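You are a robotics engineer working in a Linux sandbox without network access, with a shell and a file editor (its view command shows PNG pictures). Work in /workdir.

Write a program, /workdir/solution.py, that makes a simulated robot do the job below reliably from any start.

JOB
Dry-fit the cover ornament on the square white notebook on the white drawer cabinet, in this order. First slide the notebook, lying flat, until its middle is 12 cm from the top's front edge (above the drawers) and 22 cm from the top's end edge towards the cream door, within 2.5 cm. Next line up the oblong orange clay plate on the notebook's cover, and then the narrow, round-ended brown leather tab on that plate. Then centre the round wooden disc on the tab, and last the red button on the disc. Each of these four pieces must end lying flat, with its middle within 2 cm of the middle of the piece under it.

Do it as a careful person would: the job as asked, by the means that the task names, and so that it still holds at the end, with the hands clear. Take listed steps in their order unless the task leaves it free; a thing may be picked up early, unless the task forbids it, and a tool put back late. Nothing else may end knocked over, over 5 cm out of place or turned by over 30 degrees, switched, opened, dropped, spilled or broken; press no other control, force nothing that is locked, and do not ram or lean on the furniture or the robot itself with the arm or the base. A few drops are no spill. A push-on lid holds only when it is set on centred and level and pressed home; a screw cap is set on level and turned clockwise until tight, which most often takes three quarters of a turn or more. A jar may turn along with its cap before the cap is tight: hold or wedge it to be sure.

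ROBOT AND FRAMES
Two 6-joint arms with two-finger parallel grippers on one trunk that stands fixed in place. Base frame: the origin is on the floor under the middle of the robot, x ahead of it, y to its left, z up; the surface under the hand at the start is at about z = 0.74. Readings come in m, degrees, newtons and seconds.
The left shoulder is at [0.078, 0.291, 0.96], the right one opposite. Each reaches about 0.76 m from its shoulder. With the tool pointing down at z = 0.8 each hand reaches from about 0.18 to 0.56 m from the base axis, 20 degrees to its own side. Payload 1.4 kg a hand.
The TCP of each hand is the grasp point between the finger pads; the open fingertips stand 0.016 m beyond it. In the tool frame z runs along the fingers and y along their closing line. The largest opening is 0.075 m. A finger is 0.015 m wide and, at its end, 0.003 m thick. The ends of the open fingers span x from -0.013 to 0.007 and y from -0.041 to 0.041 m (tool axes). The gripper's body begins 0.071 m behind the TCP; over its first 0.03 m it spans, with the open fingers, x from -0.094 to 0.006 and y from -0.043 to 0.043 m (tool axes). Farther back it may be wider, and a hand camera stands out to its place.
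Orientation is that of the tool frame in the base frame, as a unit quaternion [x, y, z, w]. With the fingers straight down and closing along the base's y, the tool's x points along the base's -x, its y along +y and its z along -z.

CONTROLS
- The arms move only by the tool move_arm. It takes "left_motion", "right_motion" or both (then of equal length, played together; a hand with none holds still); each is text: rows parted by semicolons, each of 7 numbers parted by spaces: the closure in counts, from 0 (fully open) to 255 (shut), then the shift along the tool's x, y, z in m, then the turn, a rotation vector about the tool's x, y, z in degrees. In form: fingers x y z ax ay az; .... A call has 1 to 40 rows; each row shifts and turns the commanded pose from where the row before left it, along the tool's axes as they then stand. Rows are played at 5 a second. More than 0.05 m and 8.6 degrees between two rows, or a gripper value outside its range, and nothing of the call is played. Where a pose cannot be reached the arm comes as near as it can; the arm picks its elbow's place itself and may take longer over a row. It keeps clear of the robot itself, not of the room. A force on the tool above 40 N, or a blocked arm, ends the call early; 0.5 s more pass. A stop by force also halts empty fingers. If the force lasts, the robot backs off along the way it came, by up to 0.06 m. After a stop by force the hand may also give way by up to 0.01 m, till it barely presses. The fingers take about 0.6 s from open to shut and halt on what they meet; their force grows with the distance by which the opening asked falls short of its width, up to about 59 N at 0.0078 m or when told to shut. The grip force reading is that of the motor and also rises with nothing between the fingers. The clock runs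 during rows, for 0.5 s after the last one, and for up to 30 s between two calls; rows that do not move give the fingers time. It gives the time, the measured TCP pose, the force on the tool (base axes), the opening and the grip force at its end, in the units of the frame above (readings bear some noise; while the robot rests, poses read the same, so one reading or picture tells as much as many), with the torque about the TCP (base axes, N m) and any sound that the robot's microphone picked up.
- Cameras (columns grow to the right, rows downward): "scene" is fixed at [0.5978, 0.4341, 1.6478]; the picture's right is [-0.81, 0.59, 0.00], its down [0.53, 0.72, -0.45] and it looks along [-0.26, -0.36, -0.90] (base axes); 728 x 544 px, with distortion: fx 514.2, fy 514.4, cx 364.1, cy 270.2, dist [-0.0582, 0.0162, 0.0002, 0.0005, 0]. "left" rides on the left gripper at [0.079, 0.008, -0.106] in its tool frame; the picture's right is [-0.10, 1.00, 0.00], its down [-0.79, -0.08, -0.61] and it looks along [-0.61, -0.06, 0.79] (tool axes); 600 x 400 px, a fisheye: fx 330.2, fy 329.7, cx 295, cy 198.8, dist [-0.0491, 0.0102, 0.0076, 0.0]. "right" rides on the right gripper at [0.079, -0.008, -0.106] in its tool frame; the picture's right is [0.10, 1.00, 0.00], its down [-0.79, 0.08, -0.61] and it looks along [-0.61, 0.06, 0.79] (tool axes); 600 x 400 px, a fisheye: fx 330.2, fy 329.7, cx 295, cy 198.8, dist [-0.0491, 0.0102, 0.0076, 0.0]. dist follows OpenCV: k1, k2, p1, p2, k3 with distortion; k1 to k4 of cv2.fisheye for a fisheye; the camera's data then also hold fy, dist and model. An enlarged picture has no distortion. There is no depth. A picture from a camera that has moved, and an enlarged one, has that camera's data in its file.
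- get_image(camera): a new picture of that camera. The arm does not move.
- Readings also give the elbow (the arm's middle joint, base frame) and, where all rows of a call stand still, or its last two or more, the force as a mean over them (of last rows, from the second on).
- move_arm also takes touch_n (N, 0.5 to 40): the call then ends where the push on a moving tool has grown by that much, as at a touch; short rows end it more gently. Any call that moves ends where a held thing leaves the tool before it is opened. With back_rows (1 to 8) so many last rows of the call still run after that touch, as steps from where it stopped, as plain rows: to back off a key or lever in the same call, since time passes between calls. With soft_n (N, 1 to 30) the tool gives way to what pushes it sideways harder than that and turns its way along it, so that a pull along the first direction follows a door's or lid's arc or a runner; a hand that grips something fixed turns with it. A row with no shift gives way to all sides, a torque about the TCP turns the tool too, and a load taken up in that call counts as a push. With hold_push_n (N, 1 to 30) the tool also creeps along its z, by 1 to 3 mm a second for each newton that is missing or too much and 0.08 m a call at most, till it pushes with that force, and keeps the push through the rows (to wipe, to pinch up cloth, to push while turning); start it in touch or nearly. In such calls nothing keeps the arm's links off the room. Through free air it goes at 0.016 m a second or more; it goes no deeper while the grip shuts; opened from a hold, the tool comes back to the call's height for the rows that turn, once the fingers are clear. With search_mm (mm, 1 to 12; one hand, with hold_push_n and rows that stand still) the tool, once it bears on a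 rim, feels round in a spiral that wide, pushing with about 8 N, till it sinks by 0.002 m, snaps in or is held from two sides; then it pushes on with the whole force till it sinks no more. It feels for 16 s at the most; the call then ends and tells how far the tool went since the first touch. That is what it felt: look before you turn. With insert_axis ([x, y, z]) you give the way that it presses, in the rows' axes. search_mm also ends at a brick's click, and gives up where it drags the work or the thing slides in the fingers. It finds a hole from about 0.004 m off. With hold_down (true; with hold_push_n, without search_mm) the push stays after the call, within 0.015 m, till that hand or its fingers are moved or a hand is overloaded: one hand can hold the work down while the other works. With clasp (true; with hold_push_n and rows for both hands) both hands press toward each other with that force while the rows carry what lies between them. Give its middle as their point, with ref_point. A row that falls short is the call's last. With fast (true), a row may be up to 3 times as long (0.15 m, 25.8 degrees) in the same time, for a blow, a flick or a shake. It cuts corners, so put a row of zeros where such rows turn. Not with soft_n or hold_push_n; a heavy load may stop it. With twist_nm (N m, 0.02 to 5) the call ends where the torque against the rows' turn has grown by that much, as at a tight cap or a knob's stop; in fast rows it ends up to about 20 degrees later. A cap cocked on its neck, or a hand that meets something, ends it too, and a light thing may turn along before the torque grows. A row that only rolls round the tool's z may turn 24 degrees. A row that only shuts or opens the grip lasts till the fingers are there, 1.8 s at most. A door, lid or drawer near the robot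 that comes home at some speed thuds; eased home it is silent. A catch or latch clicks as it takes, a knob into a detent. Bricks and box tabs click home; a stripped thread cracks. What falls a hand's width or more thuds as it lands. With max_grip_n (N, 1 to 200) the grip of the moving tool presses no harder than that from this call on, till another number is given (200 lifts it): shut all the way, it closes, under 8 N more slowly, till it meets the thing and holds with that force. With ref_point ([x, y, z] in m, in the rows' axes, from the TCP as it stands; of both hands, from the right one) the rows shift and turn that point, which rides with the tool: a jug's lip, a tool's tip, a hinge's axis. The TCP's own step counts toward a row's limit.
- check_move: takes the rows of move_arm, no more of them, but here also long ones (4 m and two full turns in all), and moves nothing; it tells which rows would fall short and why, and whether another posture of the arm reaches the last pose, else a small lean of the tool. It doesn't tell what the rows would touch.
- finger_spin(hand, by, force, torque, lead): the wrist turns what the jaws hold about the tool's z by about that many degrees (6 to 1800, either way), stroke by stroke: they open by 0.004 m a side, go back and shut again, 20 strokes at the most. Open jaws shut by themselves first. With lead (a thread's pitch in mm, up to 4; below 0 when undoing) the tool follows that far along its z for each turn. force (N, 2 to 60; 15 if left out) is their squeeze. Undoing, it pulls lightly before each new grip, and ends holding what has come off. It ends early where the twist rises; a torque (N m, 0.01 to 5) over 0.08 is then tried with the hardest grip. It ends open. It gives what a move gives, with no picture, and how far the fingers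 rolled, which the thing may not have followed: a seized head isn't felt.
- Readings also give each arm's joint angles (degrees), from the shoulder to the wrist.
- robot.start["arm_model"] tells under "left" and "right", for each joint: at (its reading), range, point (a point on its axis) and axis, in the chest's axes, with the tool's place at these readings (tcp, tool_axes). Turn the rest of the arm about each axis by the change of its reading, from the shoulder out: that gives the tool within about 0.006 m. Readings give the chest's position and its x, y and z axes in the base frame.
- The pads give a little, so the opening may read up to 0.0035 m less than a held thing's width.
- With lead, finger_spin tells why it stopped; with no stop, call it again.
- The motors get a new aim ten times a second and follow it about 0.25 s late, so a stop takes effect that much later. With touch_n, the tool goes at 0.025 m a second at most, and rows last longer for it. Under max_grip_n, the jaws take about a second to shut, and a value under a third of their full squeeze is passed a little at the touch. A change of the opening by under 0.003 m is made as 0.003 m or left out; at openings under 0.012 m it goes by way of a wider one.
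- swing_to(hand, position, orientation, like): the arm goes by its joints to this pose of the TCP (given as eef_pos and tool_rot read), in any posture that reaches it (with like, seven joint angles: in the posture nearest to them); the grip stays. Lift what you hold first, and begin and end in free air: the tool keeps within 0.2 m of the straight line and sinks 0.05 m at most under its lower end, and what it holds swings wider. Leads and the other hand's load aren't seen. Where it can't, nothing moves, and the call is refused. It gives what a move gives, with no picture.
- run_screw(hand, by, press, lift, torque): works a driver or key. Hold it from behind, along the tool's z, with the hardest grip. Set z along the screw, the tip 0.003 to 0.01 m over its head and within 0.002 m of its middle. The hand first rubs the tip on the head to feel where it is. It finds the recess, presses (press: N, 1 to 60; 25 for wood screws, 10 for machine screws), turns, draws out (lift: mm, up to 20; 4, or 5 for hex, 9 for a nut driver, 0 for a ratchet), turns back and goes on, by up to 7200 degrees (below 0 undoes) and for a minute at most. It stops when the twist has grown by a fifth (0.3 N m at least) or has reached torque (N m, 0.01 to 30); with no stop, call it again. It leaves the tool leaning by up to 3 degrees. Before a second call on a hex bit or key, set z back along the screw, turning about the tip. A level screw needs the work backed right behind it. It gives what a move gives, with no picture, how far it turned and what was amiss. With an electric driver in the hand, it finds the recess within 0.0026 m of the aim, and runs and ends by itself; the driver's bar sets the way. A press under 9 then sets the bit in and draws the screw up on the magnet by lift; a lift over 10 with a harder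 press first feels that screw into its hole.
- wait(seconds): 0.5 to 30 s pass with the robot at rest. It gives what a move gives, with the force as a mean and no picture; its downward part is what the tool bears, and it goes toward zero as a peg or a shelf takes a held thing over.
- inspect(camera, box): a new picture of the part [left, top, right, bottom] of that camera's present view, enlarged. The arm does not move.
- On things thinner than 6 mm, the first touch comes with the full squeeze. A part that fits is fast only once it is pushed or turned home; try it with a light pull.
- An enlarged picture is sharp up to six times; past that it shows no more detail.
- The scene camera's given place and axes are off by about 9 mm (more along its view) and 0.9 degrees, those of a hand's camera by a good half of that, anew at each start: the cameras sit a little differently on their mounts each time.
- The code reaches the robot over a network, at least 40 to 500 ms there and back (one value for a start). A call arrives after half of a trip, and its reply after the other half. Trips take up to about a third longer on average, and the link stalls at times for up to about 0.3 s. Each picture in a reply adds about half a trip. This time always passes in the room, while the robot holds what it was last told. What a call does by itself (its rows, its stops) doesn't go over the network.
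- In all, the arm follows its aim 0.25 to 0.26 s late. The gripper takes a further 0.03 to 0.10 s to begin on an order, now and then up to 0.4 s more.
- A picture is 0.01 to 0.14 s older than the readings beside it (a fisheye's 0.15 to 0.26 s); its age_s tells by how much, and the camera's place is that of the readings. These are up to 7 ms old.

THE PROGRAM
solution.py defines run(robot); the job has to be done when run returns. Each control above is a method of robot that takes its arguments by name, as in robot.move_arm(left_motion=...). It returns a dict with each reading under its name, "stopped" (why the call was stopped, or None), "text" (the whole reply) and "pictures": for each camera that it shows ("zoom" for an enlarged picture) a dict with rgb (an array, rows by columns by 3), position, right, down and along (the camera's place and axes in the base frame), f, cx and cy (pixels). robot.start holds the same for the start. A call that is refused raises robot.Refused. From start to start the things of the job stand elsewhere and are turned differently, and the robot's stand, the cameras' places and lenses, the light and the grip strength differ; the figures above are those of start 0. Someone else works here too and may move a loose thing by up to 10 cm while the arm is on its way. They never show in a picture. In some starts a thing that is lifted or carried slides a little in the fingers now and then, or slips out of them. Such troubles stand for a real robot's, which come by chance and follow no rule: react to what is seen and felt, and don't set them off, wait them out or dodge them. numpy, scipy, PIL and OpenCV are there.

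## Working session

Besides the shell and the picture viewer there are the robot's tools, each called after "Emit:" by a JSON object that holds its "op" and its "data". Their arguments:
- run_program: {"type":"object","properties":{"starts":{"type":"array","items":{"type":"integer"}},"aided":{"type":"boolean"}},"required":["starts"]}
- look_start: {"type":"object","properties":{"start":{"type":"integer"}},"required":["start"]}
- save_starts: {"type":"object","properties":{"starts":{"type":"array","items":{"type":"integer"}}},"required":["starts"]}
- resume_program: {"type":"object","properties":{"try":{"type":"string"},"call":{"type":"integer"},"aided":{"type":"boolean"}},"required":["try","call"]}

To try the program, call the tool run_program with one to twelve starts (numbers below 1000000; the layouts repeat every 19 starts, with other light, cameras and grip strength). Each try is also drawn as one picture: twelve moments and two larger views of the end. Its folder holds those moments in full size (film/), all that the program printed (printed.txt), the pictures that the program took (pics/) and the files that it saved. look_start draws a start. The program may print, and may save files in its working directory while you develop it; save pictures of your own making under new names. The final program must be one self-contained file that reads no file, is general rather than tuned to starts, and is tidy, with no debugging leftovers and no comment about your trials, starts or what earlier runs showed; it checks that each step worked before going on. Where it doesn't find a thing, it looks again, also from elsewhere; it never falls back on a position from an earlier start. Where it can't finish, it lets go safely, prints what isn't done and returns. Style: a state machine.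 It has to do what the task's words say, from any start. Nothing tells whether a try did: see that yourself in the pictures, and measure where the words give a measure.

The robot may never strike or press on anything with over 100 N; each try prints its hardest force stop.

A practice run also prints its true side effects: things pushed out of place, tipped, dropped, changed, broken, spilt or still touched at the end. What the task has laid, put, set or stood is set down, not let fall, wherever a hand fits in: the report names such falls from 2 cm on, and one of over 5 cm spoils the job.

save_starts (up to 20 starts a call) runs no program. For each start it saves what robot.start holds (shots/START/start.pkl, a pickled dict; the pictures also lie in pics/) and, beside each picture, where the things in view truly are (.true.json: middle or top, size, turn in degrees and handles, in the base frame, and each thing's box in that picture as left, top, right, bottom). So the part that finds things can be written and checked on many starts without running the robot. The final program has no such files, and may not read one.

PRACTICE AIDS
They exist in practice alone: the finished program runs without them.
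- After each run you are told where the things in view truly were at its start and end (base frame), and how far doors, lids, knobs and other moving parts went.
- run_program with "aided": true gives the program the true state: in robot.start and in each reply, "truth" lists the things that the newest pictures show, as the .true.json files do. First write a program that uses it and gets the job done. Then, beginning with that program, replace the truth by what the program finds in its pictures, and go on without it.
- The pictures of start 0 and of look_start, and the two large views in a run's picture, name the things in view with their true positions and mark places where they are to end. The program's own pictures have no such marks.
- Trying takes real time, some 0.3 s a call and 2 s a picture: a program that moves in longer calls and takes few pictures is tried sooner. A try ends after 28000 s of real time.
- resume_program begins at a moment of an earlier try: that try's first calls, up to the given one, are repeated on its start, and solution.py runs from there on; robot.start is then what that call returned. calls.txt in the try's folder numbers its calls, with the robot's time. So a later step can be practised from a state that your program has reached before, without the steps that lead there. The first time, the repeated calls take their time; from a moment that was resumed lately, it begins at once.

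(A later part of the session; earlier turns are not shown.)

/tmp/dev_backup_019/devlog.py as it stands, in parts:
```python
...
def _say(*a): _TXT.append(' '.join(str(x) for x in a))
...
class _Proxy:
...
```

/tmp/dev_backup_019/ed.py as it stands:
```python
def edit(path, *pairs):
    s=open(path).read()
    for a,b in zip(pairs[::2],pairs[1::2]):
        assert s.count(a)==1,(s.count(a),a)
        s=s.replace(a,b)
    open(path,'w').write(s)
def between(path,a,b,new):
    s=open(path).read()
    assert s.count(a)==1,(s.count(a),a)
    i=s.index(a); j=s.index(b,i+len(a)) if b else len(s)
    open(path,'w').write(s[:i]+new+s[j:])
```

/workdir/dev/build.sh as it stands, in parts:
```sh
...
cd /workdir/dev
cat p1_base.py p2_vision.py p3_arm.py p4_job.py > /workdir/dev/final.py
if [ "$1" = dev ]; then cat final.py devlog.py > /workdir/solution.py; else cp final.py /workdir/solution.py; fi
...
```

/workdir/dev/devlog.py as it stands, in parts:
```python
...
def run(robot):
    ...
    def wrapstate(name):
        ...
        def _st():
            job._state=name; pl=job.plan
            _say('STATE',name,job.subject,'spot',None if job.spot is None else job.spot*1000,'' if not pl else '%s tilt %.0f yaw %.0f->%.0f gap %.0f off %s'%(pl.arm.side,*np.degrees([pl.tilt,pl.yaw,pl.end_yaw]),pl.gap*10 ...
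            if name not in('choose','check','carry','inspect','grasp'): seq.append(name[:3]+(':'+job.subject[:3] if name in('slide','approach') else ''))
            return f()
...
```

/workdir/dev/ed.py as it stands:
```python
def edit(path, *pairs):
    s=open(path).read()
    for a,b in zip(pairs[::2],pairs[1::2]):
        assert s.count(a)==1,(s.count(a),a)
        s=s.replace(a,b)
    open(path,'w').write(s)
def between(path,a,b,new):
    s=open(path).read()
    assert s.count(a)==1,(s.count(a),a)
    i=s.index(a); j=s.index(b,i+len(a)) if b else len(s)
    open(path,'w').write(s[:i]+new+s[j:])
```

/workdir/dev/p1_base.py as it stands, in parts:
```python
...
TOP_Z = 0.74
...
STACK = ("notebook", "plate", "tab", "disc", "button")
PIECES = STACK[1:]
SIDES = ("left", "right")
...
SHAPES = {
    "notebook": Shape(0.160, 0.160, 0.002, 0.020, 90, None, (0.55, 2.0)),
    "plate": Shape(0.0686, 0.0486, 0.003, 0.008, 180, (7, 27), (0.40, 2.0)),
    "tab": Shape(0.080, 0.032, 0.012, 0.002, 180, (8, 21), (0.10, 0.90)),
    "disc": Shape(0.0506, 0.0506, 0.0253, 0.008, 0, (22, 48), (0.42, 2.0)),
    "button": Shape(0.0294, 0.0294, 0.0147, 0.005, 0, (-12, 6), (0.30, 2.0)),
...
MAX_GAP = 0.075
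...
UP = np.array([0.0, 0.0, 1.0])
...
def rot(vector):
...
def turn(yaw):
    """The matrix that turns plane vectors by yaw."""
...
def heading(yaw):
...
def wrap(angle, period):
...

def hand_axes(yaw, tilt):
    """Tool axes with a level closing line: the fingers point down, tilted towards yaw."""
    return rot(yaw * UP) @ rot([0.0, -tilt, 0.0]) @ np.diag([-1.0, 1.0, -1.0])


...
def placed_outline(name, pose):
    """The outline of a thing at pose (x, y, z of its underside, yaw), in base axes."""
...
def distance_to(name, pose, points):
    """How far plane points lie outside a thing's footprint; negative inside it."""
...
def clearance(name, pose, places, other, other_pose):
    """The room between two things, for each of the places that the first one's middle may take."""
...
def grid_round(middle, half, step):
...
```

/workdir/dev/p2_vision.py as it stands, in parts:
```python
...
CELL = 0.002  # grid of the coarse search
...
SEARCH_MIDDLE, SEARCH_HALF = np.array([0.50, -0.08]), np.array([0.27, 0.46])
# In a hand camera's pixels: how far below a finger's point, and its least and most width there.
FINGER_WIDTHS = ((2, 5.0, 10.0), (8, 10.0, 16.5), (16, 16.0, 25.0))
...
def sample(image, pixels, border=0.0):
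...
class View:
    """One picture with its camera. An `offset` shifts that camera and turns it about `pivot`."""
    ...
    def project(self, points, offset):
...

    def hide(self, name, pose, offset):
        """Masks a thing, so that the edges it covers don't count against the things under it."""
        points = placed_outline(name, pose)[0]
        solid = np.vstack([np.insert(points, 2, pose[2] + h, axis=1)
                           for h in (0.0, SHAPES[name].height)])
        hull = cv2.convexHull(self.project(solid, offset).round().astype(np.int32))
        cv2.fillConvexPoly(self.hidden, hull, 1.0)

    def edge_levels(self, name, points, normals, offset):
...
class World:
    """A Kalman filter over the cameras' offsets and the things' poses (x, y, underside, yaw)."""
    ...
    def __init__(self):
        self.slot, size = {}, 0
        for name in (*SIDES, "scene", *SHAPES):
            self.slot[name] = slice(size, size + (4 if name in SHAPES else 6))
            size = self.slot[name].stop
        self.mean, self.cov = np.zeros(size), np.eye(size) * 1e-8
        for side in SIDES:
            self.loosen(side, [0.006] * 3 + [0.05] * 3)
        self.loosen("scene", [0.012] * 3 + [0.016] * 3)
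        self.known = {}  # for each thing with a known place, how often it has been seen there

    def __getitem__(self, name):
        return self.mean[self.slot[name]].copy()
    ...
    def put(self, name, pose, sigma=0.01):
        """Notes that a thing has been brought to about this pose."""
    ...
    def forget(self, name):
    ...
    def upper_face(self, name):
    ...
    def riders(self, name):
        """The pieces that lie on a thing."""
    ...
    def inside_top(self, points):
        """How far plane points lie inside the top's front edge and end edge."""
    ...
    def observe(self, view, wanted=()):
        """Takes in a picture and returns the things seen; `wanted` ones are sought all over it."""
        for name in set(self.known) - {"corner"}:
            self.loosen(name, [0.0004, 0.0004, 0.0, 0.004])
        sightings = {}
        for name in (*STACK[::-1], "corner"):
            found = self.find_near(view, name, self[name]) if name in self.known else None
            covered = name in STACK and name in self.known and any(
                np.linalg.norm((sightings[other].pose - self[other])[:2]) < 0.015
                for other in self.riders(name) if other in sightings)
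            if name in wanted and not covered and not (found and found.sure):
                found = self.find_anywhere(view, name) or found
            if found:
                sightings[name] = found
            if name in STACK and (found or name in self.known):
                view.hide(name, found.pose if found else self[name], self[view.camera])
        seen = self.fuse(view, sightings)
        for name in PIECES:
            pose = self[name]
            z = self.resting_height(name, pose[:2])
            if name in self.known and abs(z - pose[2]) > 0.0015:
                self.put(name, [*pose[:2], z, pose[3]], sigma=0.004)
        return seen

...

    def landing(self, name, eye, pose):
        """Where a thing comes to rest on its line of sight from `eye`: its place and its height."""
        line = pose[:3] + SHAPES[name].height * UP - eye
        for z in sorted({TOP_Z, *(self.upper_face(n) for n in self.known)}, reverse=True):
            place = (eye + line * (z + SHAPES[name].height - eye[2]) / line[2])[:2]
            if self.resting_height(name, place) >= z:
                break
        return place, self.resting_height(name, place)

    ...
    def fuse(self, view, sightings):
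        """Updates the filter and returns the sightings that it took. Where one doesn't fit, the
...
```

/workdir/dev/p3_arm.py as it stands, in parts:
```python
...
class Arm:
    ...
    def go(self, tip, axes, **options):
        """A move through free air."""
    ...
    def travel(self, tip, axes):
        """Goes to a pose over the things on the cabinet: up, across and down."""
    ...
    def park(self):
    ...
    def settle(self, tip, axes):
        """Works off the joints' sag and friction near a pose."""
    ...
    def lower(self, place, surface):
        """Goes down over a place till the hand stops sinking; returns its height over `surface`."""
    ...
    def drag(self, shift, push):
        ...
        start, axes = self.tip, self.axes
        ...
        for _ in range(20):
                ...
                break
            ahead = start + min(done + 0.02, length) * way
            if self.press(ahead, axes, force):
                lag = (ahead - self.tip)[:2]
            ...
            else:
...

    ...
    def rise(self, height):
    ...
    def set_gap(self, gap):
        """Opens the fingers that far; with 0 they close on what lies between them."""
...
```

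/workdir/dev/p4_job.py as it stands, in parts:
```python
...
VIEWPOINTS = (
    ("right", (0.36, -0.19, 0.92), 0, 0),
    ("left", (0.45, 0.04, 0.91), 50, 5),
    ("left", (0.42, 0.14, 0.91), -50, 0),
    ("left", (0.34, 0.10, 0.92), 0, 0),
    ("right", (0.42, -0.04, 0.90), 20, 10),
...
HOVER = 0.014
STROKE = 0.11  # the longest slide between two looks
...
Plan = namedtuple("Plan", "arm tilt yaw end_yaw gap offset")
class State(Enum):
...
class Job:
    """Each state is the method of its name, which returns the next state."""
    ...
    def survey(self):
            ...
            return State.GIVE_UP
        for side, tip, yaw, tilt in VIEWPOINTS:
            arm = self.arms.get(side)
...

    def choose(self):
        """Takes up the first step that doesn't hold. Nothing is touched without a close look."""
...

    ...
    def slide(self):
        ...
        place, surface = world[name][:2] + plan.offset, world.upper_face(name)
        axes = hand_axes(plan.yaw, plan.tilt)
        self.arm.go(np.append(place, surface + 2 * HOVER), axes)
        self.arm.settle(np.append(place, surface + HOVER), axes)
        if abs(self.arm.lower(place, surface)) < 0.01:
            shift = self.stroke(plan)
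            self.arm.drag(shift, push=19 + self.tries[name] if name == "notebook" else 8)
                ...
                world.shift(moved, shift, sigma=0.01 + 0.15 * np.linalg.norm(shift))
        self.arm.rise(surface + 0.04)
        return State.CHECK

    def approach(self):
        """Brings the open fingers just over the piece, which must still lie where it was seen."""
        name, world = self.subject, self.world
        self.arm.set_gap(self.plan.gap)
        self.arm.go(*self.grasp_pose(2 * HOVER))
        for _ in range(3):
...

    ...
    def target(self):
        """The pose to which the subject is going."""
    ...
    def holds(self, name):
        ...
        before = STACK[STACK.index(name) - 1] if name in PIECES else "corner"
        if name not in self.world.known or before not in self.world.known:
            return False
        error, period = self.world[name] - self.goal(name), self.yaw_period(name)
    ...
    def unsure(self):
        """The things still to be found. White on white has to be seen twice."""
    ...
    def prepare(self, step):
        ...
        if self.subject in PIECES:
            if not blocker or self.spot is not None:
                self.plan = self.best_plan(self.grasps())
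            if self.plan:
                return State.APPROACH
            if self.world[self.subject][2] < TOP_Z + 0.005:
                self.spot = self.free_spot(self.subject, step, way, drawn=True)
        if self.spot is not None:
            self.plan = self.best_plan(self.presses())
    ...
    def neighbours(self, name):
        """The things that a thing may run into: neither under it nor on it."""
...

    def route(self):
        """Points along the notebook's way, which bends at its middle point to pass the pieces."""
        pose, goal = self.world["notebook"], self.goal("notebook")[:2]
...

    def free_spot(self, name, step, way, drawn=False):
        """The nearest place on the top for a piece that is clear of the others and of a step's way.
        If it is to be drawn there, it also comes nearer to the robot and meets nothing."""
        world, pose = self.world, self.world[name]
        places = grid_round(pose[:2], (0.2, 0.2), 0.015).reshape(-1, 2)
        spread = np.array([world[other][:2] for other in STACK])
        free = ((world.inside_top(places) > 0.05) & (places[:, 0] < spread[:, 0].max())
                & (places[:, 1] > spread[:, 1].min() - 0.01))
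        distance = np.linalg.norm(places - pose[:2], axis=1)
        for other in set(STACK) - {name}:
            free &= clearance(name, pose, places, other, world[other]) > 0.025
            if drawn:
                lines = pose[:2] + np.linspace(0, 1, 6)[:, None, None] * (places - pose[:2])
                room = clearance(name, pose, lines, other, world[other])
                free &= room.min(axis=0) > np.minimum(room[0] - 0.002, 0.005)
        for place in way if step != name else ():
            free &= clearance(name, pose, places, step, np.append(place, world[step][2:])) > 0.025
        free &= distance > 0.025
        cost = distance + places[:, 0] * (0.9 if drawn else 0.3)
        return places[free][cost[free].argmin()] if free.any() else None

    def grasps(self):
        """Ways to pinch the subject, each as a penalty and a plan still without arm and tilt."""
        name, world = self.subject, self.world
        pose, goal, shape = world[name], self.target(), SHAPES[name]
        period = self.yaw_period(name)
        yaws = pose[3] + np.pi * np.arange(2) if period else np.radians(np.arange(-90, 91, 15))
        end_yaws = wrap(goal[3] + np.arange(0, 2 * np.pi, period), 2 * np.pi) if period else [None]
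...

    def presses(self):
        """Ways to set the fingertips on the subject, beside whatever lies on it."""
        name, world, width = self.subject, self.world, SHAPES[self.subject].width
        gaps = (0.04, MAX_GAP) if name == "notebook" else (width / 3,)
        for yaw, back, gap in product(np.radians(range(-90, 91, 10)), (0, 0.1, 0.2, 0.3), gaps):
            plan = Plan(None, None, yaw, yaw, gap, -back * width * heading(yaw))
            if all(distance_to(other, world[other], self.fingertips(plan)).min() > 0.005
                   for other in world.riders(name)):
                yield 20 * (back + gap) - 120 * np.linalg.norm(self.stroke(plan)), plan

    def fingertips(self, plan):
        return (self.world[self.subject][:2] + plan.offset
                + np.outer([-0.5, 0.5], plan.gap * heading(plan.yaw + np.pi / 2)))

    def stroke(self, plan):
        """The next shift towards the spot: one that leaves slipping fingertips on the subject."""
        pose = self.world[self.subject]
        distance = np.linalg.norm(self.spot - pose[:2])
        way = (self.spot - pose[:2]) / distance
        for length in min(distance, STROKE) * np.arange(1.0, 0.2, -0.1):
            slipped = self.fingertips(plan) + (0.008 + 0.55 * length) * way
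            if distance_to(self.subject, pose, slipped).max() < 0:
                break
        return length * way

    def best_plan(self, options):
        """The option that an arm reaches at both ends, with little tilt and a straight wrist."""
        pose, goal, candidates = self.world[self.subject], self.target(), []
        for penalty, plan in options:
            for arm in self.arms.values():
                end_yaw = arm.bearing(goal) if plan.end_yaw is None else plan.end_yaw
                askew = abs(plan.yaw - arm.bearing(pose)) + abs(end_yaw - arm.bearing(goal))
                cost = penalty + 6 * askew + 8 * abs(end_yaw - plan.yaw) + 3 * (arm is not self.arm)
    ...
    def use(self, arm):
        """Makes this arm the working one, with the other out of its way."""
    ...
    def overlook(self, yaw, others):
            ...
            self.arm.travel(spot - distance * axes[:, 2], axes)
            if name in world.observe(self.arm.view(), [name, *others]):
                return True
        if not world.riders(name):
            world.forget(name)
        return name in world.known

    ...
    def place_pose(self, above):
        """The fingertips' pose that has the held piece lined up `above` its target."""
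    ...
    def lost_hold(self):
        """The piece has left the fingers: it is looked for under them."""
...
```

View /tmp/m0.png

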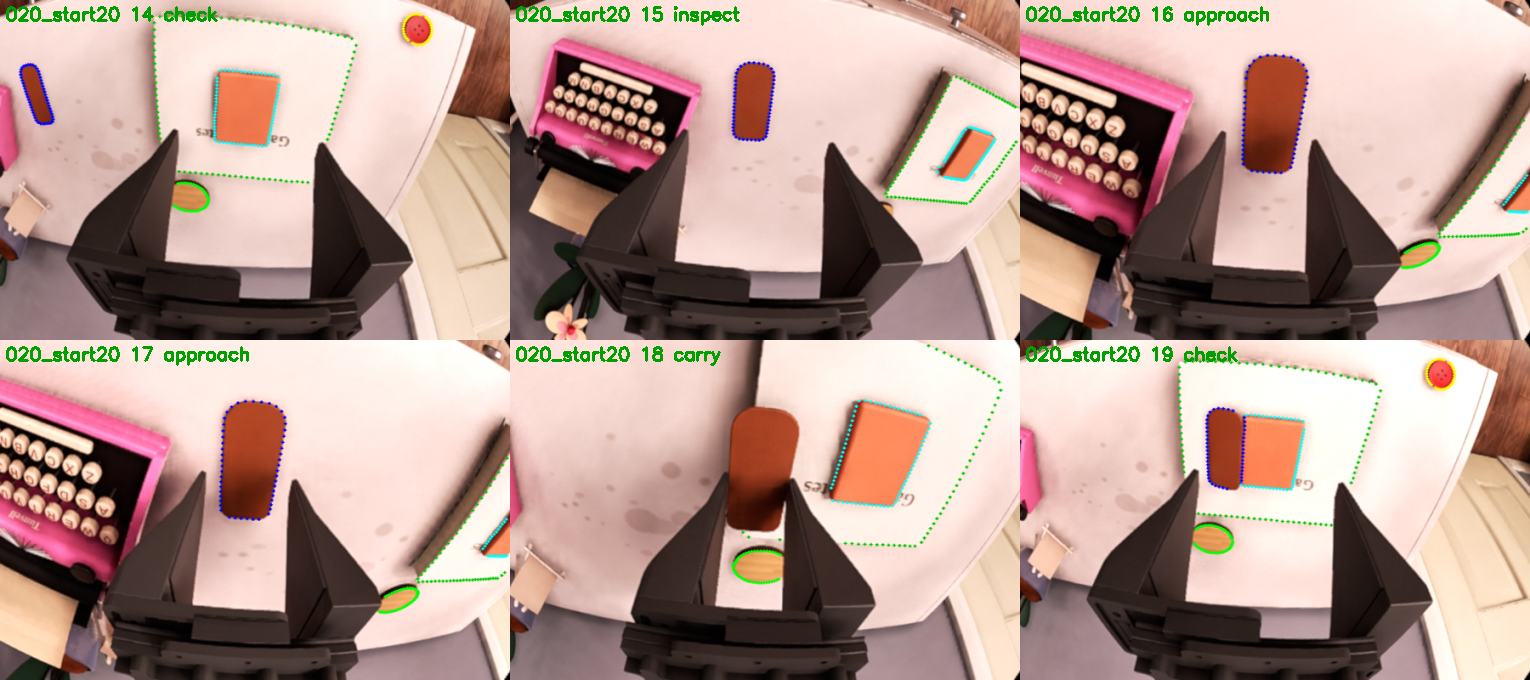

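```bash
cd /workdir/dev; python3 - <<'E'
from ed import *
edit('p2_vision.py',
'''    def hide(self, name, pose, offset):
        """Masks a thing, so that the edges it covers don't count against the things under it."""
        points = placed_outline(name, pose)[0]
        solid = np.vstack([np.insert(points, 2, pose[2] + h, axis=1)
                           for h in (0.0, SHAPES[name].height)])
        hull = cv2.convexHull(self.project(solid, offset).round().astype(np.int32))
        cv2.fillConvexPoly(self.hidden, hull, 1.0)
''','''    def silhouette(self, name, pose, offset):
        points = placed_outline(name, pose)[0]
        solid = np.vstack([np.insert(points, 2, pose[2] + h, axis=1)
                           for h in (0.0, SHAPES[name].height)])
        return cv2.convexHull(self.project(solid, offset).round().astype(np.int32))

    def hide(self, name, pose, offset):
        """Masks a thing, so that the edges it covers don't count against the things under it."""
        cv2.fillConvexPoly(self.hidden, self.silhouette(name, pose, offset), 1.0)

    def patches(self, name, offset, z, others):
        """The patches of a piece's colour and about its size, each as points of the plane at
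        height z. Those of the `others` (names and poses) that look alike are left out."""
        shape, likeness = SHAPES[name], self.likeness(name)
        for other, pose in others.items():
            if other in PIECES and overlap(shape.hue, SHAPES[other].hue):
                cv2.fillConvexPoly(likeness, self.silhouette(other, pose, offset), 0.0)
        grid = grid_round(SEARCH_MIDDLE, SEARCH_HALF, CELL)
        mask = sample(likeness, self.project(np.insert(grid, 2, z, axis=2), offset)) > 0.5
        mask = cv2.morphologyEx(mask.astype(np.uint8), cv2.MORPH_OPEN, np.ones((3, 3)))
        labels, stats = cv2.connectedComponentsWithStats(mask)[1:3]
        shares = stats[:, cv2.CC_STAT_AREA] * CELL ** 2 / (shape.length * shape.width)
        return [grid[labels == i] for i in np.argsort(-shares) if 0.25 < shares[i] < 1.6]
''',
'''        self.known = {}  # for each thing with a known place, how often it has been seen there
''','''        self.known = {}  # for each thing with a known place, how often it has been seen there
        self.leaning = set()  # the pieces that don't lie flat; their poses are rough
''',
'''        seen = self.fuse(view, sightings)
''','''        seen = self.fuse(view, sightings)
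        self.leaning -= seen
''',
'''    def landing(self, name, eye, pose):
''','''    def find_leaning(self, views):
        """A piece whose outline fits nowhere may lean on another thing: it is sought by colour."""
        missing = [name for name in SHAPES if name not in self.known]
        if len(missing) != 1 or missing[0] not in PIECES:
            return
        name, z = missing[0], self.upper_face("notebook")
        others = {other: self[other] for other in STACK if other != name}
        for view in views:
            offset = self[view.camera]
            for patch in view.patches(name, offset, z, others):
                if any(np.abs(distance_to(*other, patch)).min() < 0.01 for other in others.items()):
                    middle, eye = np.append(patch.mean(axis=0), z), view.eye(offset)
                    place, rest = self.landing(name, eye, middle - SHAPES[name].height * UP)
                    place += (eye[:2] - place) * LEAN / (eye[2] - rest)
                    longest = np.linalg.eigh(np.cov(patch.T))[1][:, -1]
                    self.put(name, [*place, rest, np.arctan2(*longest[::-1])])
                    self.leaning.add(name)
                    return

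    def landing(self, name, eye, pose):
''',
'''# In a hand camera's pixels''','''LEAN = 0.006  # about how much higher a leaning piece's middle is than a lying one's
# In a hand camera's pixels''')
edit('p1_base.py',
'''def hand_axes(yaw, tilt):''','''def overlap(span, other):
    return max(span[0], other[0]) < min(span[1], other[1])


def hand_axes(yaw, tilt):''')
edit('p3_arm.py',
'''            ahead = start + min(done + 0.02, length) * way
''','''            ahead = np.append(start[:2], self.tip[2]) + min(done + 0.02, length) * way
''')
between('p4_job.py','''        for side, tip, yaw, tilt in VIEWPOINTS:''','''    def choose(self):''',
'''        views = []
        for side, tip, yaw, tilt in VIEWPOINTS:
            arm = self.arms.get(side)
            if arm and (self.unsure() or arm.mount is None):
                self.use(arm).set_gap(MAX_GAP)
                arm.travel(np.array(tip), hand_axes(*np.radians([yaw, tilt])))
                views.append(arm.view())
                self.world.observe(views[-1], self.unsure())
            elif self.unsure():
                self.arm.park()
                picture = self.robot.get_image(camera=side)["pictures"][side]
                self.world.observe(View(picture, side), self.unsure())
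        self.world.find_leaning(views)
        return State.CHOOSE

''')
edit('p4_job.py',
'''        axes = hand_axes(plan.yaw, plan.tilt)
        self.arm.go(np.append(place, surface + 2 * HOVER), axes)
        self.arm.settle(np.append(place, surface + HOVER), axes)
        if abs(self.arm.lower(place, surface)) < 0.01:
''','''        axes, crest = hand_axes(plan.yaw, plan.tilt), self.crest(name)
        self.arm.go(np.append(place, crest + 2 * HOVER), axes)
        self.arm.settle(np.append(place, crest + HOVER), axes)
        if -0.01 < self.arm.lower(place, surface) < crest - surface + 0.01:
''',
'''        self.arm.rise(surface + 0.04)
''','''        self.arm.rise(crest + 0.04)
''',
'''        if name not in self.world.known or before not in self.world.known:
''','''        if not {name, before} <= set(self.world.known) - self.world.leaning:
''',
'''            if not blocker or self.spot is not None:
                self.plan = self.best_plan(self.grasps())
            if self.plan:
                return State.APPROACH
            if self.world[self.subject][2] < TOP_Z + 0.005:
                self.spot = self.free_spot(self.subject, step, way, drawn=True)
''','''            if self.subject not in self.world.leaning and (not blocker or self.spot is not None):
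                self.plan = self.best_plan(self.grasps())
            if self.plan:
                return State.APPROACH
            self.spot = self.free_spot(self.subject, step, way, drawn=True)
''',
'''    def route(self):
''','''    def crest(self, name):
        """How high a thing's upper face may be, should it lean on what it touches."""
        world, pose = self.world, self.world[name]
        return max([world.upper_face(name)] + [
            world.upper_face(other) + SHAPES[name].height for other in self.neighbours(name)
            if name in PIECES and clearance(name, pose, pose[:2], other, world[other]) < 0.005])

    def route(self):
''')
between('p4_job.py','''    def free_spot(self''','''    def grasps(self):''',
'''    def free_spot(self, name, step, way, drawn=False):
        """The nearest place for a piece that is clear of the others and of a step's way. If it is
        to be drawn there, it meets nothing, and one that is on the notebook stays on it."""
        world, pose = self.world, self.world[name]
        places = grid_round(pose[:2], (0.2, 0.2), 0.008).reshape(-1, 2)
        others = set(STACK) - {name, *world.riders(name)}
        if drawn and name in world.riders("notebook"):
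            places = places[distance_to("notebook", world["notebook"], places) < -0.012]
            others, margin = others - {"notebook"}, 0.014
        else:
            spread, margin = np.array([world[other][:2] for other in STACK]), 0.025
            places = places[(world.inside_top(places) > 0.05) & (places[:, 0] < spread[:, 0].max())
                            & (places[:, 1] > spread[:, 1].min() - 0.01)]
        distance = np.linalg.norm(places - pose[:2], axis=1)
        free = distance > 0.02
        for other in others:
            free &= clearance(name, pose, places, other, world[other]) > margin
            if drawn:
                lines = pose[:2] + np.linspace(0, 1, 6)[:, None, None] * (places - pose[:2])
                room = clearance(name, pose, lines, other, world[other])
                free &= room.min(axis=0) > np.minimum(room[0] - 0.003, 0.005)
        for place in way if step != name else ():
            free &= clearance(name, pose, places, step, np.append(place, world[step][2:])) > margin
        cost = distance + 0.4 * places[:, 0]
        return places[free][cost[free].argmin()] if free.any() else None

''')
between('p4_job.py','''    def presses(self):''','''    def best_plan(self''',
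'''    def presses(self):
        """Ways to set the fingertips on the subject, beside whatever lies on it or next to it."""
        name, world, width = self.subject, self.world, SHAPES[self.subject].width
        backs, gaps = ((0, 0.15), (width / 4,)) if name in PIECES else ((0, 0.1, 0.2, 0.3),
                                                                        (0.04, MAX_GAP))
        for yaw, back, gap in product(np.radians(range(-90, 91, 10)), backs, gaps):
            plan = Plan(None, None, yaw, yaw, gap, -back * width * heading(yaw))
            tips = self.fingertips(plan)
            if all(distance_to(other, world[other], tips).min() > 0.005
                   for other in world.riders(name)):
                fingers = np.vstack([tips, tips + 0.014 * heading(yaw)])
                room = min([0.008] + [distance_to(other, world[other], fingers).min()
                                      for other in self.neighbours(name)])
                stroke = np.linalg.norm(self.stroke(plan))
                yield 20 * (back + gap) - 120 * stroke - 2000 * room, plan

    def fingertips(self, plan):
        return (self.world[self.subject][:2] + plan.offset
                + np.outer([-0.5, 0.5], plan.gap * heading(plan.yaw + np.pi / 2)))

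    def stroke(self, plan):
        """The next shift towards the spot. Fingertips that slip on the notebook must stay on it."""
        pose = self.world[self.subject]
        distance = np.linalg.norm(self.spot - pose[:2])
        way = (self.spot - pose[:2]) / distance
        for length in min(distance, STROKE) * np.arange(1.0, 0.2, -0.1):
            slipped = self.fingertips(plan) + (0.008 + 0.55 * length) * way
            if self.subject in PIECES or distance_to(self.subject, pose, slipped).max() < 0:
                break
        return length * way

''')
edit('p4_job.py',
'''        name, world = self.subject, self.world
        self.arm.set_gap(MAX_GAP)
''','''        name, world, views = self.subject, self.world, []
        self.arm.set_gap(MAX_GAP)
''',
'''            if name in world.observe(self.arm.view(), [name, *others]):
                return True
        if not world.riders(name):
            world.forget(name)
''','''            views.append(self.arm.view())
            if name in world.observe(views[-1], [name, *others]):
                return True
        if not world.riders(name):
            world.forget(name)
            world.find_leaning(views)
''')
E
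./build.sh dev; cat t_block.py | head -30; cat t_start.py | head -30; sed -n '145,156p' ../runs/020_start20/calls.txt | cut -c1-150
```

```text
1434 final.py

np.set_printoptions(precision=1, suppress=True, linewidth=200)
def run(robot):
    w=World()
    Arm.view=lambda s,p=None: None
    robot.start['pictures']=dict(left=None)
    a=Arm(robot,w,'left'); f=open('t.txt','w')
    def ramp_(pl,tilt,force,label):
        ax=hand_axes(np.radians(-30),np.radians(tilt))
        a.go(np.append(pl,.80),ax); a.settle(np.append(pl,.78),ax); a.lower(pl,.76); t0,ax=a.tip,a.axes; out=[]
        for k in np.arange(.55,1.7,.07):
            ok=a.press(t0,ax,k*np.array(force))
            if not ok: break
            q=a.inverse(*a.aim,a.joints)[0]; q0=a.inverse(a.position,a.rotation,a.joints)[0]
            out.append((k*np.array(force),(a.position-a.aim[0])*1000,round(np.linalg.norm(a.position-a.aim[0])*1000),np.degrees(q-q0),(a.tip-t0)*1000))
        print(label,'stopped' if not ok else 'not stopped',file=f)
        for o in out[-2:]: print('   ',*o,file=f,flush=True)
        a.press(a.tip,ax,np.zeros(3)); a.rise(.81)
    a.aim=a.position,a.rotation
    a.send(*a.aim)
    a.rise(.81)
    ramp_(np.array([.58,.09]),25,[0,0,-22],'far down')
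    ramp_(np.array([.525,.12]),5,[0,0,-22],'near down')
    ramp_(np.array([.525,.12]),5,[-6,2,-20],'near pull')
    ramp_(np.array([.56,.10]),20,[-6,2,-20],'far pull')
import pickle,json,sys,time
exec(open('p1_base.py').read()+open('p2_vision.py').read())
from sheet import sheet
np.set_printoptions(precision=0,suppress=True,linewidth=200)
NM={'notebook':'notebook','slab':'plate','tab':'tab','blank':'disc','button':'button'}
def truth_dict(tr):
    T={}
    for t in tr:
        n=t['name'].split()[-1]
        if n in NM: T[NM[n]]=np.array([*t['centre'][:2],t['foot_top_z'][0],np.radians(t['yaw'])])
        if t['name']=='side cabinet top': T['corner']=np.array([t['top'][0]-.219,t['top'][1]+.38,.74,0])
    return T
def draw(w,v):
    out=v.picture['rgb'].copy()
    for n,s in w.last[2].items():
        for u in s.marks.pixels: cv2.circle(out,(int(u[0]*16),int(u[1]*16)),20,(0,0,255) if n in('corner','tab') else (0,255,0),-1,cv2.LINE_AA,4)
    return out
if __name__=='__main__':
  outs=[]
  for s in range(19):
    d=pickle.load(open(f'/workdir/shots/{s}/start.pkl','rb')); T={}
    for c in ['scene','left','right']: T.update(truth_dict(json.load(open(f'/workdir/shots/{s}/pics/000_{c}.true.json'))['things']))
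    for c in ['scene','right','left']:
        w=World(); t0=time.time()
        v=View(d['pictures'][c],c,None if c=='scene' else np.array(d[c+'_eef_pos'])); seen=w.observe(v,tuple(SHAPES))
        print(s,c[0],'%.1fs'%(time.time()-t0),' '.join(f"{n[:3]}{((w[n]-T[n])[:2]*1000).round().astype(int).tolist()}{len(w.last[2][n].marks.index)}".replace(' ','') for n in SHAPES if n in seen),'| miss',[n[:3] for n in SHAPES if n not in seen] if c!='left' else '','c%.0f'%w.last[1])
        cv2.imwrite(f'/tmp/d_{s}_{c}.png',draw(w,v)[...,::-1])
145 266.6 s get_image
146 268.9 s move_arm
147 272.4 s move_arm
148 274.6 s move_arm
149 276.8 s move_arm
150 279.2 s move_arm
151 280.4 s wait
152 280.5 s get_image
153 282.6 s move_arm
154 287.9 s move_arm
```

```bash
cd /workdir/dev; cat > drops.py <<'E'

# ======================= practice: let pieces go at awkward places =======================
_SC={'plate':[(0,-.088),(0,-.097),(0.02,-.077),(.088,-.03),(.075,-.085)],
     'tab':[(0,-.085),(0,-.092),(0,-.036),(0,-.028),(0,-.043),(0.01,-.019),(.03,-.034)],
     'disc':[(.088,-.02),(0,-.09),(.01,-.04),(.05,0),(0,-.021),(.02,-.03),(0,-.052)],
     'button':[(0,.086),(0,.03),(-.03,0),(0,.041),(-.045,0),(-.02,.025),(-.03,.091)]}
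_PLAN=None
_carry=Job.carry
def _carry2(s):
    global _PLAN,_RNG
    if _PLAN is None:
        _RNG=np.random.default_rng(int(1e4*sum(np.abs(s.robot.start['left_eef_pos']))))
        _PLAN={n:[v[i] for i in _RNG.permutation(len(v))[:NDROP[n]]] for n,v in _SC.items()}
    todo=_PLAN[s.subject]
    if not todo or s.spot is not None: return _carry(s)
    d=np.array(todo.pop())+_RNG.uniform(-.002,.002,2); arm,w=s.arm,s.world
    h=max(w.upper_face("notebook")+.018,s.origin[2]+HOVER,s.target()[2]+.006)
    arm.rise(h); tip,axes=s.place_pose(HOVER)
    axes=rot(_RNG.uniform(-.2,.2)*UP)@axes
    p=np.append(w['notebook'][:2]+turn(wrap(w['notebook'][3],np.pi/2))@d,max(h+.003,s.target()[2]+(.02 if np.linalg.norm(d)<.065 else 0)))
    arm.rise(p[2]); arm.go(p,axes); arm.settle(p,axes)
    arm.set_gap(arm.gap+.012); arm.set_gap(0.0)
    _say('DROP',s.subject,d*1000); print('drop',s.subject,(d*1000).round())
    s.tries[s.subject]=1; s.tries['inspect']=0
    return s.lost_hold()
Job.carry=_carry2
NDROP=dict(plate=2,tab=3,disc=3,button=3)
E
cat > build.sh <<'E'
#!/bin/bash
cd /workdir/dev
cat p1_base.py p2_vision.py p3_arm.py p4_job.py > /workdir/dev/final.py
if [ "$1" = dev ]; then cat final.py devlog.py > /workdir/solution.py; elif [ "$1" = drops ]; then cat final.py devlog.py drops.py > /workdir/solution.py; else cp final.py /workdir/solution.py; fi
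python3 -m py_compile /workdir/solution.py && wc -l final.py && awk 'length>100{print "long line " FNR}' final.py
E
python3 - <<'E'
from ed import *
edit('devlog.py',
'''def run(robot):
''','''_fl=World.find_leaning
def _fl2(s,views):
    b=dict(s.known); _fl(s,views)
    for n in set(s.known)-set(b): _say('  LEANING',n,s[n][:3]*1000,'%.0fd'%np.degrees(s[n][3]),'true',_T[n][:3]*1000 if n in _T else '','%.0fd tilt %.0f'%(np.degrees(_T[n][3]),_T[n][4]) if n in _T else '')
World.find_leaning=_fl2
def run(robot):
''',
'''np.degrees([pl.tilt,pl.yaw,pl.end_yaw]),pl.gap*1000,pl.offset*1000))
''','''np.degrees([pl.tilt,pl.yaw,pl.end_yaw]),pl.gap*1000,pl.offset*1000),('true %s tilt %.0f'%((_T[job.subject][:3]-[*_T['notebook'][:2],.74])*1000,_T[job.subject][4]) if job.subject in _T and 'notebook' in _T and name in('slide','approach','give_up') else ''))
''')
E
./build.sh dev
```

```text
1434 final.py
```

Emit:
{"op": "resume_program", "data": {"try": "020_start20", "call": 149, "aided": true}}

```text
start 20: the program crashed; ended at 277 s after 0 calls; force stops 0; side effects: none; picture: runs/021_start20/film.png
truly, at the start (base frame, m): notebook middle [0.53, 0.09, 0.75], turned 180.0 degrees; side cabinet top top [0.512, -0.15, 0.74], turned -90.0 degrees; polymer clay slab middle [0.511, -0.189, 0.744], turned 180.0 degrees; stiff leather tab middle [0.398, -0.239, 0.741], turned 180.0 degrees; wooden magnet blank middle [0.545, -0.063, 0.744], turned -95.0 degrees; coat button middle [0.319, 0.154, 0.742], turned -37.0 degrees; typewriter q key middle [0.423, -0.317, 0.778], slid to -0.0 (shut 0.0, open 0.003); typewriter a key middle [0.408, -0.317, 0.772], slid to -0.0 (shut 0.0, open 0.003); typewriter w key middle [0.419, -0.328, 0.778], slid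 to -0.0 (shut 0.0, open 0.003); typewriter s key middle [0.403, -0.329, 0.772], slid to -0.0 (shut 0.0, open 0.003); typewriter z key middle [0.389, -0.323, 0.766], slid to -0.0 (shut 0.0, open 0.003); typewriter e key middle [0.414, -0.34, 0.778], slid to -0.0 (shut 0.0, open 0.003); typewriter d key middle [0.398, -0.341, 0.772], slid to -0.0 (shut 0.0, open 0.003); typewriter x key middle [0.385, -0.335, 0.766], slid to -0.0 (shut 0.0, open 0.003); typewriter r key middle [0.409, -0.352, 0.778], slid to -0.0 (shut 0.0, open 0.003); typewriter f key middle [0.393, -0.353, 0.772], slid to -0.0 (shut 0.0, open 0.003)
truly, at the end (base frame, m): notebook middle [0.413, 0.004, 0.75], turned 176.0 degrees; side cabinet top top [0.512, -0.15, 0.74], turned -90.0 degrees; polymer clay slab middle [0.411, 0.003, 0.764], turned 176.0 degrees; stiff leather tab middle [0.408, -0.036, 0.765], turned 176.0 degrees; wooden magnet blank middle [0.545, -0.063, 0.744], turned -95.0 degrees; coat button middle [0.319, 0.154, 0.742], turned -37.0 degrees; washi drawer middle [0.456, 0.032, 0.61], slid to 0.0 (shut 0.0, open 0.3); typewriter q key middle [0.423, -0.317, 0.778], slid to -0.0 (shut 0.0, open 0.003); typewriter a key middle [0.408, -0.317, 0.772], slid to -0.0 (shut 0.0, open 0.003); typewriter z key middle [0.389, -0.323, 0.766], slid to -0.0 (shut 0.0, open 0.003); typewriter w key middle [0.419, -0.328, 0.778], slid to -0.0 (shut 0.0, open 0.003); typewriter s key middle [0.403, -0.329, 0.772], slid to -0.0 (shut 0.0, open 0.003); typewriter x key middle [0.385, -0.335, 0.766], slid to -0.0 (shut 0.0, open 0.003); typewriter e key middle [0.414, -0.34, 0.778], slid to -0.0 (shut 0.0, open 0.003); typewriter d key middle [0.398, -0.341, 0.772], slid to -0.0 (shut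 0.0, open 0.003); typewriter c key middle [0.38, -0.347, 0.766], slid to -0.0 (shut 0.0, open 0.003)
truly, parts that move: typewriter q key slides from 0 (shut) to 3 (open) mm: -0 at the start, -0 to -0 on the way, -0 at the end; typewriter a key slides from 0 (shut) to 3 (open) mm: -0 at the start, -0 to -0 on the way, -0 at the end; typewriter w key slides from 0 (shut) to 3 (open) mm: -0 at the start, -0 to -0 on the way, -0 at the end; typewriter s key slides from 0 (shut) to 3 (open) mm: -0 at the start, -0 to -0 on the way, -0 at the end; typewriter z key slides from 0 (shut) to 3 (open) mm: -0 at the start, -0 to -0 on the way, -0 at the end; typewriter e key slides from 0 (shut) to 3 (open) mm: -0 at the start, -0 to -0 on the way, -0 at the end; typewriter d key slides from 0 (shut) to 3 (open) mm: -0 at the start, -0 to -0 on the way, -0 at the end; typewriter x key slides from 0 (shut) to 3 (open) mm: -0 at the start, -0 to -0 on the way, -0 at the end
Traceback (most recent call last):
  File "solution.py", line 1496, in run
    p=_Proxy(robot); job=Job(p); job.world._job=job; seq=[]
                         ~~~^^^
  File "solution.py", line 927, in __init__
    self.arms = {side: Arm(robot, self.world, side) for side in SIDES}
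                       ~~~^^^^^^^^^^^^^^^^^^^^^^^^^
  File "solution.py", line 642, in __init__
    self.view(robot.start["pictures"][side])
              ~~~~~~~~~~~~~~~~~~~~~~~^^^^^^
KeyError: 'left'
```

```bash
cd /workdir/dev; python3 - <<'E'
from ed import *
edit('devlog.py',
'''    p=_Proxy(robot); job=Job(p)''','''    for c in SIDES:
        if c not in robot.start.setdefault('pictures',{}): robot.start['pictures'][c]=robot.get_image(camera=c)['pictures'][c]
    p=_Proxy(robot); job=Job(p)''')
E
./build.sh dev
```

```text
1434 final.py
```

Emit:
{"op": "resume_program", "data": {"try": "020_start20", "call": 149, "aided": true}}

```text
start 20: the program ran to its end; ended at 715 s after 252 calls; force stops 0; side effects: none; picture: runs/022_start20/film.png
truly, at the start (base frame, m): notebook middle [0.53, 0.09, 0.75], turned 180.0 degrees; side cabinet top top [0.512, -0.15, 0.74], turned -90.0 degrees; polymer clay slab middle [0.511, -0.189, 0.744], turned 180.0 degrees; stiff leather tab middle [0.398, -0.239, 0.741], turned 180.0 degrees; wooden magnet blank middle [0.545, -0.063, 0.744], turned -95.0 degrees; coat button middle [0.319, 0.154, 0.742], turned -37.0 degrees; typewriter q key middle [0.423, -0.317, 0.778], slid to -0.0 (shut 0.0, open 0.003); typewriter a key middle [0.408, -0.317, 0.772], slid to -0.0 (shut 0.0, open 0.003); typewriter w key middle [0.419, -0.328, 0.778], slid to -0.0 (shut 0.0, open 0.003); typewriter s key middle [0.403, -0.329, 0.772], slid to -0.0 (shut 0.0, open 0.003); typewriter z key middle [0.389, -0.323, 0.766], slid to -0.0 (shut 0.0, open 0.003); typewriter e key middle [0.414, -0.34, 0.778], slid to -0.0 (shut 0.0, open 0.003); typewriter d key middle [0.398, -0.341, 0.772], slid to -0.0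 (shut 0.0, open 0.003); typewriter x key middle [0.385, -0.335, 0.766], slid to -0.0 (shut 0.0, open 0.003); typewriter r key middle [0.409, -0.352, 0.778], slid to -0.0 (shut 0.0, open 0.003); typewriter f key middle [0.393, -0.353, 0.772], slid to -0.0 (shut 0.0, open 0.003)
truly, at the end (base frame, m): notebook middle [0.413, 0.005, 0.75], turned 176.0 degrees; side cabinet top top [0.512, -0.15, 0.74], turned -90.0 degrees; polymer clay slab middle [0.411, 0.005, 0.764], turned 176.0 degrees; stiff leather tab middle [0.41, 0.003, 0.769], turned 177.0 degrees; wooden magnet blank middle [0.416, 0.008, 0.774], turned -83.0 degrees; coat button middle [0.414, 0.008, 0.781], turned -46.0 degrees; typewriter space bar middle [0.363, -0.354, 0.762], slid to -0.0 (shut 0.0, open 0.003); typewriter b key middle [0.37, -0.371, 0.766], slid to -0.0 (shut 0.0, open 0.003); typewriter v key middle [0.375, -0.359, 0.766], slid to -0.0 (shut 0.0, open 0.003); typewriter n key middle [0.365, -0.383, 0.766], slid to -0.0 (shut 0.0, open 0.003); typewriter c key middle [0.38, -0.347, 0.766], slid to -0.0 (shut 0.0, open 0.003); typewriter h key middle [0.384, -0.376, 0.772], slid to -0.0 (shut 0.0, open 0.003); typewriter g key middle [0.388, -0.364, 0.772], slid to -0.0 (shut 0.0, open 0.003); typewriter m key middle [0.361, -0.395, 0.766], slid to -0.0 (shut 0.0, open 0.003); typewriter x key middle [0.385, -0.335, 0.766], slid to -0.0 (shut 0.0, open 0.003); typewriter j key middle [0.379, -0.388, 0.772], slid to -0.0 (shut 0.0, open 0.003)
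truly, parts that move: typewriter q key slides from 0 (shut) to 3 (open) mm: -0 at the start, -0 to -0 on the way, -0 at the end; typewriter a key slides from 0 (shut) to 3 (open) mm: -0 at the start, -0 to -0 on the way, -0 at the end; typewriter w key slides from 0 (shut) to 3 (open) mm: -0 at the start, -0 to -0 on the way, -0 at the end; typewriter s key slides from 0 (shut) to 3 (open) mm: -0 at the start, -0 to -0 on the way, -0 at the end; typewriter z key slides from 0 (shut) to 3 (open) mm: -0 at the start, -0 to -0 on the way, -0 at the end; typewriter e key slides from 0 (shut) to 3 (open) mm: -0 at the start, -0 to -0 on the way, -0 at the end; typewriter d key slides from 0 (shut) to 3 (open) mm: -0 at the start, -0 to -0 on the way, -0 at the end; typewriter x key slides from 0 (shut) to 3 (open) mm: -0 at the start, -0 to -0 on the way, -0 at the end
stopped: stopped in row 6 (right hand): the held thing left the tool; the commanded pose 
stopped: stopped in row 8 (left hand): the held thing left the tool; the commanded pose i
Done: the notebook is in its place, with plate, tab, disc and button stacked on it.
sur sli:tab sli:tab app:tab app:tab pla app:dis pla app:but app:but pla fin | calls 250 looks 33
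```

```bash
cd /workdir/dev; ls ../runs | tail -4; awk '/^STATE slide/{p=1} /^STATE check/{p=0} p' ../runs/022_start20/dev.txt | cut -c1-190; grep -E 'STATE (appr|miss|carry|place)|STOPPED|LEAN' ../runs/022_start20/dev.txt | cut -c1-170
```

```text
020_start20
020_start21
021_start20
022_start20
STATE slide tab spot [394.8 -37.4] right tilt 0 yaw 0->0 gap 8 off [0. 0.] true [ -5. -40.  20.] tilt 15
     mv 17 r set_gap<slide tip [385.1 -40.4 856.6] lag [0.9 0.5 2.5] [ 0.7 -0.6  0. ] gap 10.1 F [3.2, 2.0, 1.2]
     mv 18 r go<slide tip [409.1 -20.2 804.6] lag [-1.8  1.2  6.7] [ 0.3 -0.3  0.8] gap 9.5 F [-5.8, -3.6, 0.4]
     mv 19 r nudge<settle<slide tip [413.8 -20.6 791. ] lag [1.2 1.7 7.6] [ 0.7 -0.9  0.5] gap 9.5 F [-3.8, -1.5, 1.1]
     mv 20 r nudge<settle<slide tip [412.9 -20.9 787.5] lag [3.  2.  9.1] [ 1.  -1.3  0.3] gap 9.5 F [-1.5, -1.3, 1.3]
     mv 21 r nudge<settle<slide tip [410.1 -21.7 784.1] lag [2.2 1.7 8.2] [ 0.7 -1.   0.3] gap 9.5 F [-3.6, -2.5, 0.1]
     mv 22 r nudge<lower<slide tip [410.7 -20.9 777.6] lag [2.7 2.5 9.7] [ 0.8 -1.1  0.3] gap 9.5 F [-1.9, -1.2, 1.9]
     mv 23 r nudge<lower<slide tip [410.5 -20.9 772.2] lag [ 2.5  2.5 10.6] [ 0.9 -1.3  0.3] gap 9.5 F [-0.3, -1.0, 1.5]
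     mv 24 r nudge<lower<slide tip [410.1 -21.2 767.1] lag [2.2 2.2 9.6] [ 0.7 -0.9  0.3] gap 9.5 F [-0.5, -0.1, 1.2]
     mv 25 r nudge<lower<slide tip [409.9 -20.9 766.7] lag [ 2.   2.5 12.2] [ 0.7 -0.9  0.3] gap 9.5 F [-0.4, -1.0, 2.2]
     mv 26 r nudge<lower<slide tip [409.9 -21.  766.3] lag [ 2.   2.4 14.8] [ 0.7 -1.   0.3] gap 9.5 F [1.3, 0.2, 3.9]
     mv 27 r nudge<lower<slide tip [410.  -21.  766.1] lag [ 2.1  2.4 17.6] [ 0.8 -1.   0.3] gap 9.5 F [1.7, -0.1, 5.4]
     mv 28 r nudge<lower<slide tip [410.  -21.  765.9] lag [ 2.1  2.4 20.4] [ 0.8 -1.   0.3] gap 9.5 F [1.4, -0.1, 5.7]
     mv 29 r press<drag<slide tip [397.5 -34.5 760.2] lag [16.9 17.6 15.5] [ 3.8 -3.9 -0.6] gap 9.7 F [5.3, 4.3, 3.8]
     mv 30 r press<drag<slide tip [392.  -38.9 760. ] lag [19.7 20.  19.3] [ 4.4 -4.7 -0.3] gap 9.7 F [5.7, 4.9, 6.0]
     mv 31 r press<drag<slide tip [392.5 -37.5 760.9] lag [0.4 1.3 0.9] [ 0.2 -0.3  0. ] gap 9.5 F [1.3, 1.4, -0.3]
     mv 32 r nudge<rise<slide tip [389.1 -39.7 810.3] lag [-2.8 -0.7 -4.7] [-0.3  0.5 -0. ] gap 9.5 F [0.1, 0.3, -2.3]
STATE slide tab spot [376.  -39.8] right tilt 0 yaw 40->40 gap 8 off [0. 0.] true [-15. -49.  20.] tilt 0
     mv 40 r set_gap<slide tip [375.8 -50.2 855.2] lag [ 0.6 -0.3  2.9] [ 0.5 -0.5 -0. ] gap 7.9 F [0.4, -0.3, 0.6]
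     mv 41 r go<slide tip [400.4 -30.2 797.1] lag [0.3 1.4 7.2] [ 0.8 -0.5 -0.1] gap 7.9 F [-1.9, -1.7, -0.2]
     mv 42 r nudge<settle<slide tip [402.3 -29.5 784.8] lag [2.5 3.4 9.7] [ 1.1 -1.  -0.1] gap 7.9 F [0.7, -0.3, 1.7]
     mv 43 r nudge<settle<slide tip [399.  -32.5 774.1] lag [1.3 2.5 5.2] [ 1.  -0.7 -0.2] gap 7.9 F [1.3, 0.7, 0.2]
     mv 44 r nudge<lower<slide tip [399.1 -33.1 772.4] lag [0.9 1.5 8.3] [ 0.9 -0.5 -0.1] gap 7.9 F [-4.1, -2.5, 1.1]
     mv 45 r nudge<lower<slide tip [398.7 -33.3 766.9] lag [-0.   0.7  7. ] [ 0.6 -0.2 -0.1] gap 7.9 F [-2.8, -2.2, 0.3]
     mv 46 r nudge<lower<slide tip [399.3 -32.3 764.5] lag [0.6 1.6 7.6] [ 0.8 -0.4 -0.1] gap 7.9 F [-2.3, -1.9, 1.2]
     mv 47 r nudge<lower<slide tip [399.  -32.7 762.9] lag [0.3 1.3 9. ] [ 0.6 -0.2 -0.1] gap 7.9 F [-3.5, -3.0, 1.4]
     mv 48 r nudge<lower<slide tip [399.3 -32.6 762.7] lag [ 0.6  1.3 11.8] [ 0.7 -0.3 -0.1] gap 7.9 F [-1.8, -0.3, 2.3]
     mv 49 r nudge<lower<slide tip [399.3 -32.6 762.5] lag [ 0.6  1.3 14.6] [ 0.7 -0.3 -0.1] gap 7.9 F [-1.2, -1.7, 3.5]
     mv 50 r press<drag<slide tip [384.9 -36.1 762.3] lag [22.8 10.6 19.6] [ 2.8 -4.9  0.1] gap 7.9 F [4.8, 2.5, 5.9]
     mv 51 r press<drag<slide tip [371.3 -41.3 762.2] lag [24.4 13.  18. ] [ 3.5 -5.6  0.4] gap 7.9 F [6.5, 2.5, 6.6]
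     mv 52 r press<drag<slide tip [372.3 -41.7 763.3] lag [ 1.  -0.4  1.1] [0.3 0.1 0.1] gap 7.9 F [-2.2, -1.9, 0.0]
     mv 53 r nudge<rise<slide tip [369.  -43.5 801.6] lag [-2.2 -2.1 -5.4] [-0.3  0.8  0.4] gap 7.9 F [0.2, -0.3, -3.1]
STATE approach tab spot None right tilt 5 yaw -2->-4 gap 45 off [-0.  -0.5] true [-37. -57.  20.] tilt 0
STATE carry tab spot None right tilt 5 yaw -2->-4 gap 45 off [-0.  -0.5] 
   STOPPED stopped in row 6 (right hand): the held thing left the tool; the commanded pose is now the measured one
STATE approach tab spot None right tilt 5 yaw -2->-5 gap 46 off [0. 0.] true [-44. -62.  20.] tilt 0
STATE carry tab spot None right tilt 5 yaw -2->-5 gap 46 off [0. 0.] 
STATE place tab spot None right tilt 5 yaw -2->-5 gap 46 off [0. 0.] 
STATE approach disc spot None right tilt 20 yaw 30->42 gap 65 off [-0.  0.] true [132. -68.   0.] tilt 0
STATE carry disc spot None right tilt 20 yaw 30->42 gap 65 off [-0.  0.] 
STATE place disc spot None right tilt 20 yaw 30->42 gap 65 off [-0.  0.] 
STATE approach button spot None left tilt 5 yaw -30->-38 gap 43 off [0. 0.] true [-94. 149.   0.] tilt 0
STATE carry button spot None left tilt 5 yaw -30->-38 gap 43 off [0. 0.] 
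   STOPPED stopped in row 8 (left hand): the held thing left the tool; the commanded pose is now the measured one
STATE approach button spot None left tilt 5 yaw -30->-38 gap 43 off [0. 0.] true [-100.  154.    0.] tilt 0
STATE carry button spot None left tilt 5 yaw -30->-38 gap 43 off [0. 0.] 
STATE place button spot None left tilt 5 yaw -30->-38 gap 43 off [0. 0.] 
```

```bash
cd /workdir/dev; ./build.sh drops
```

```text
1434 final.py
```

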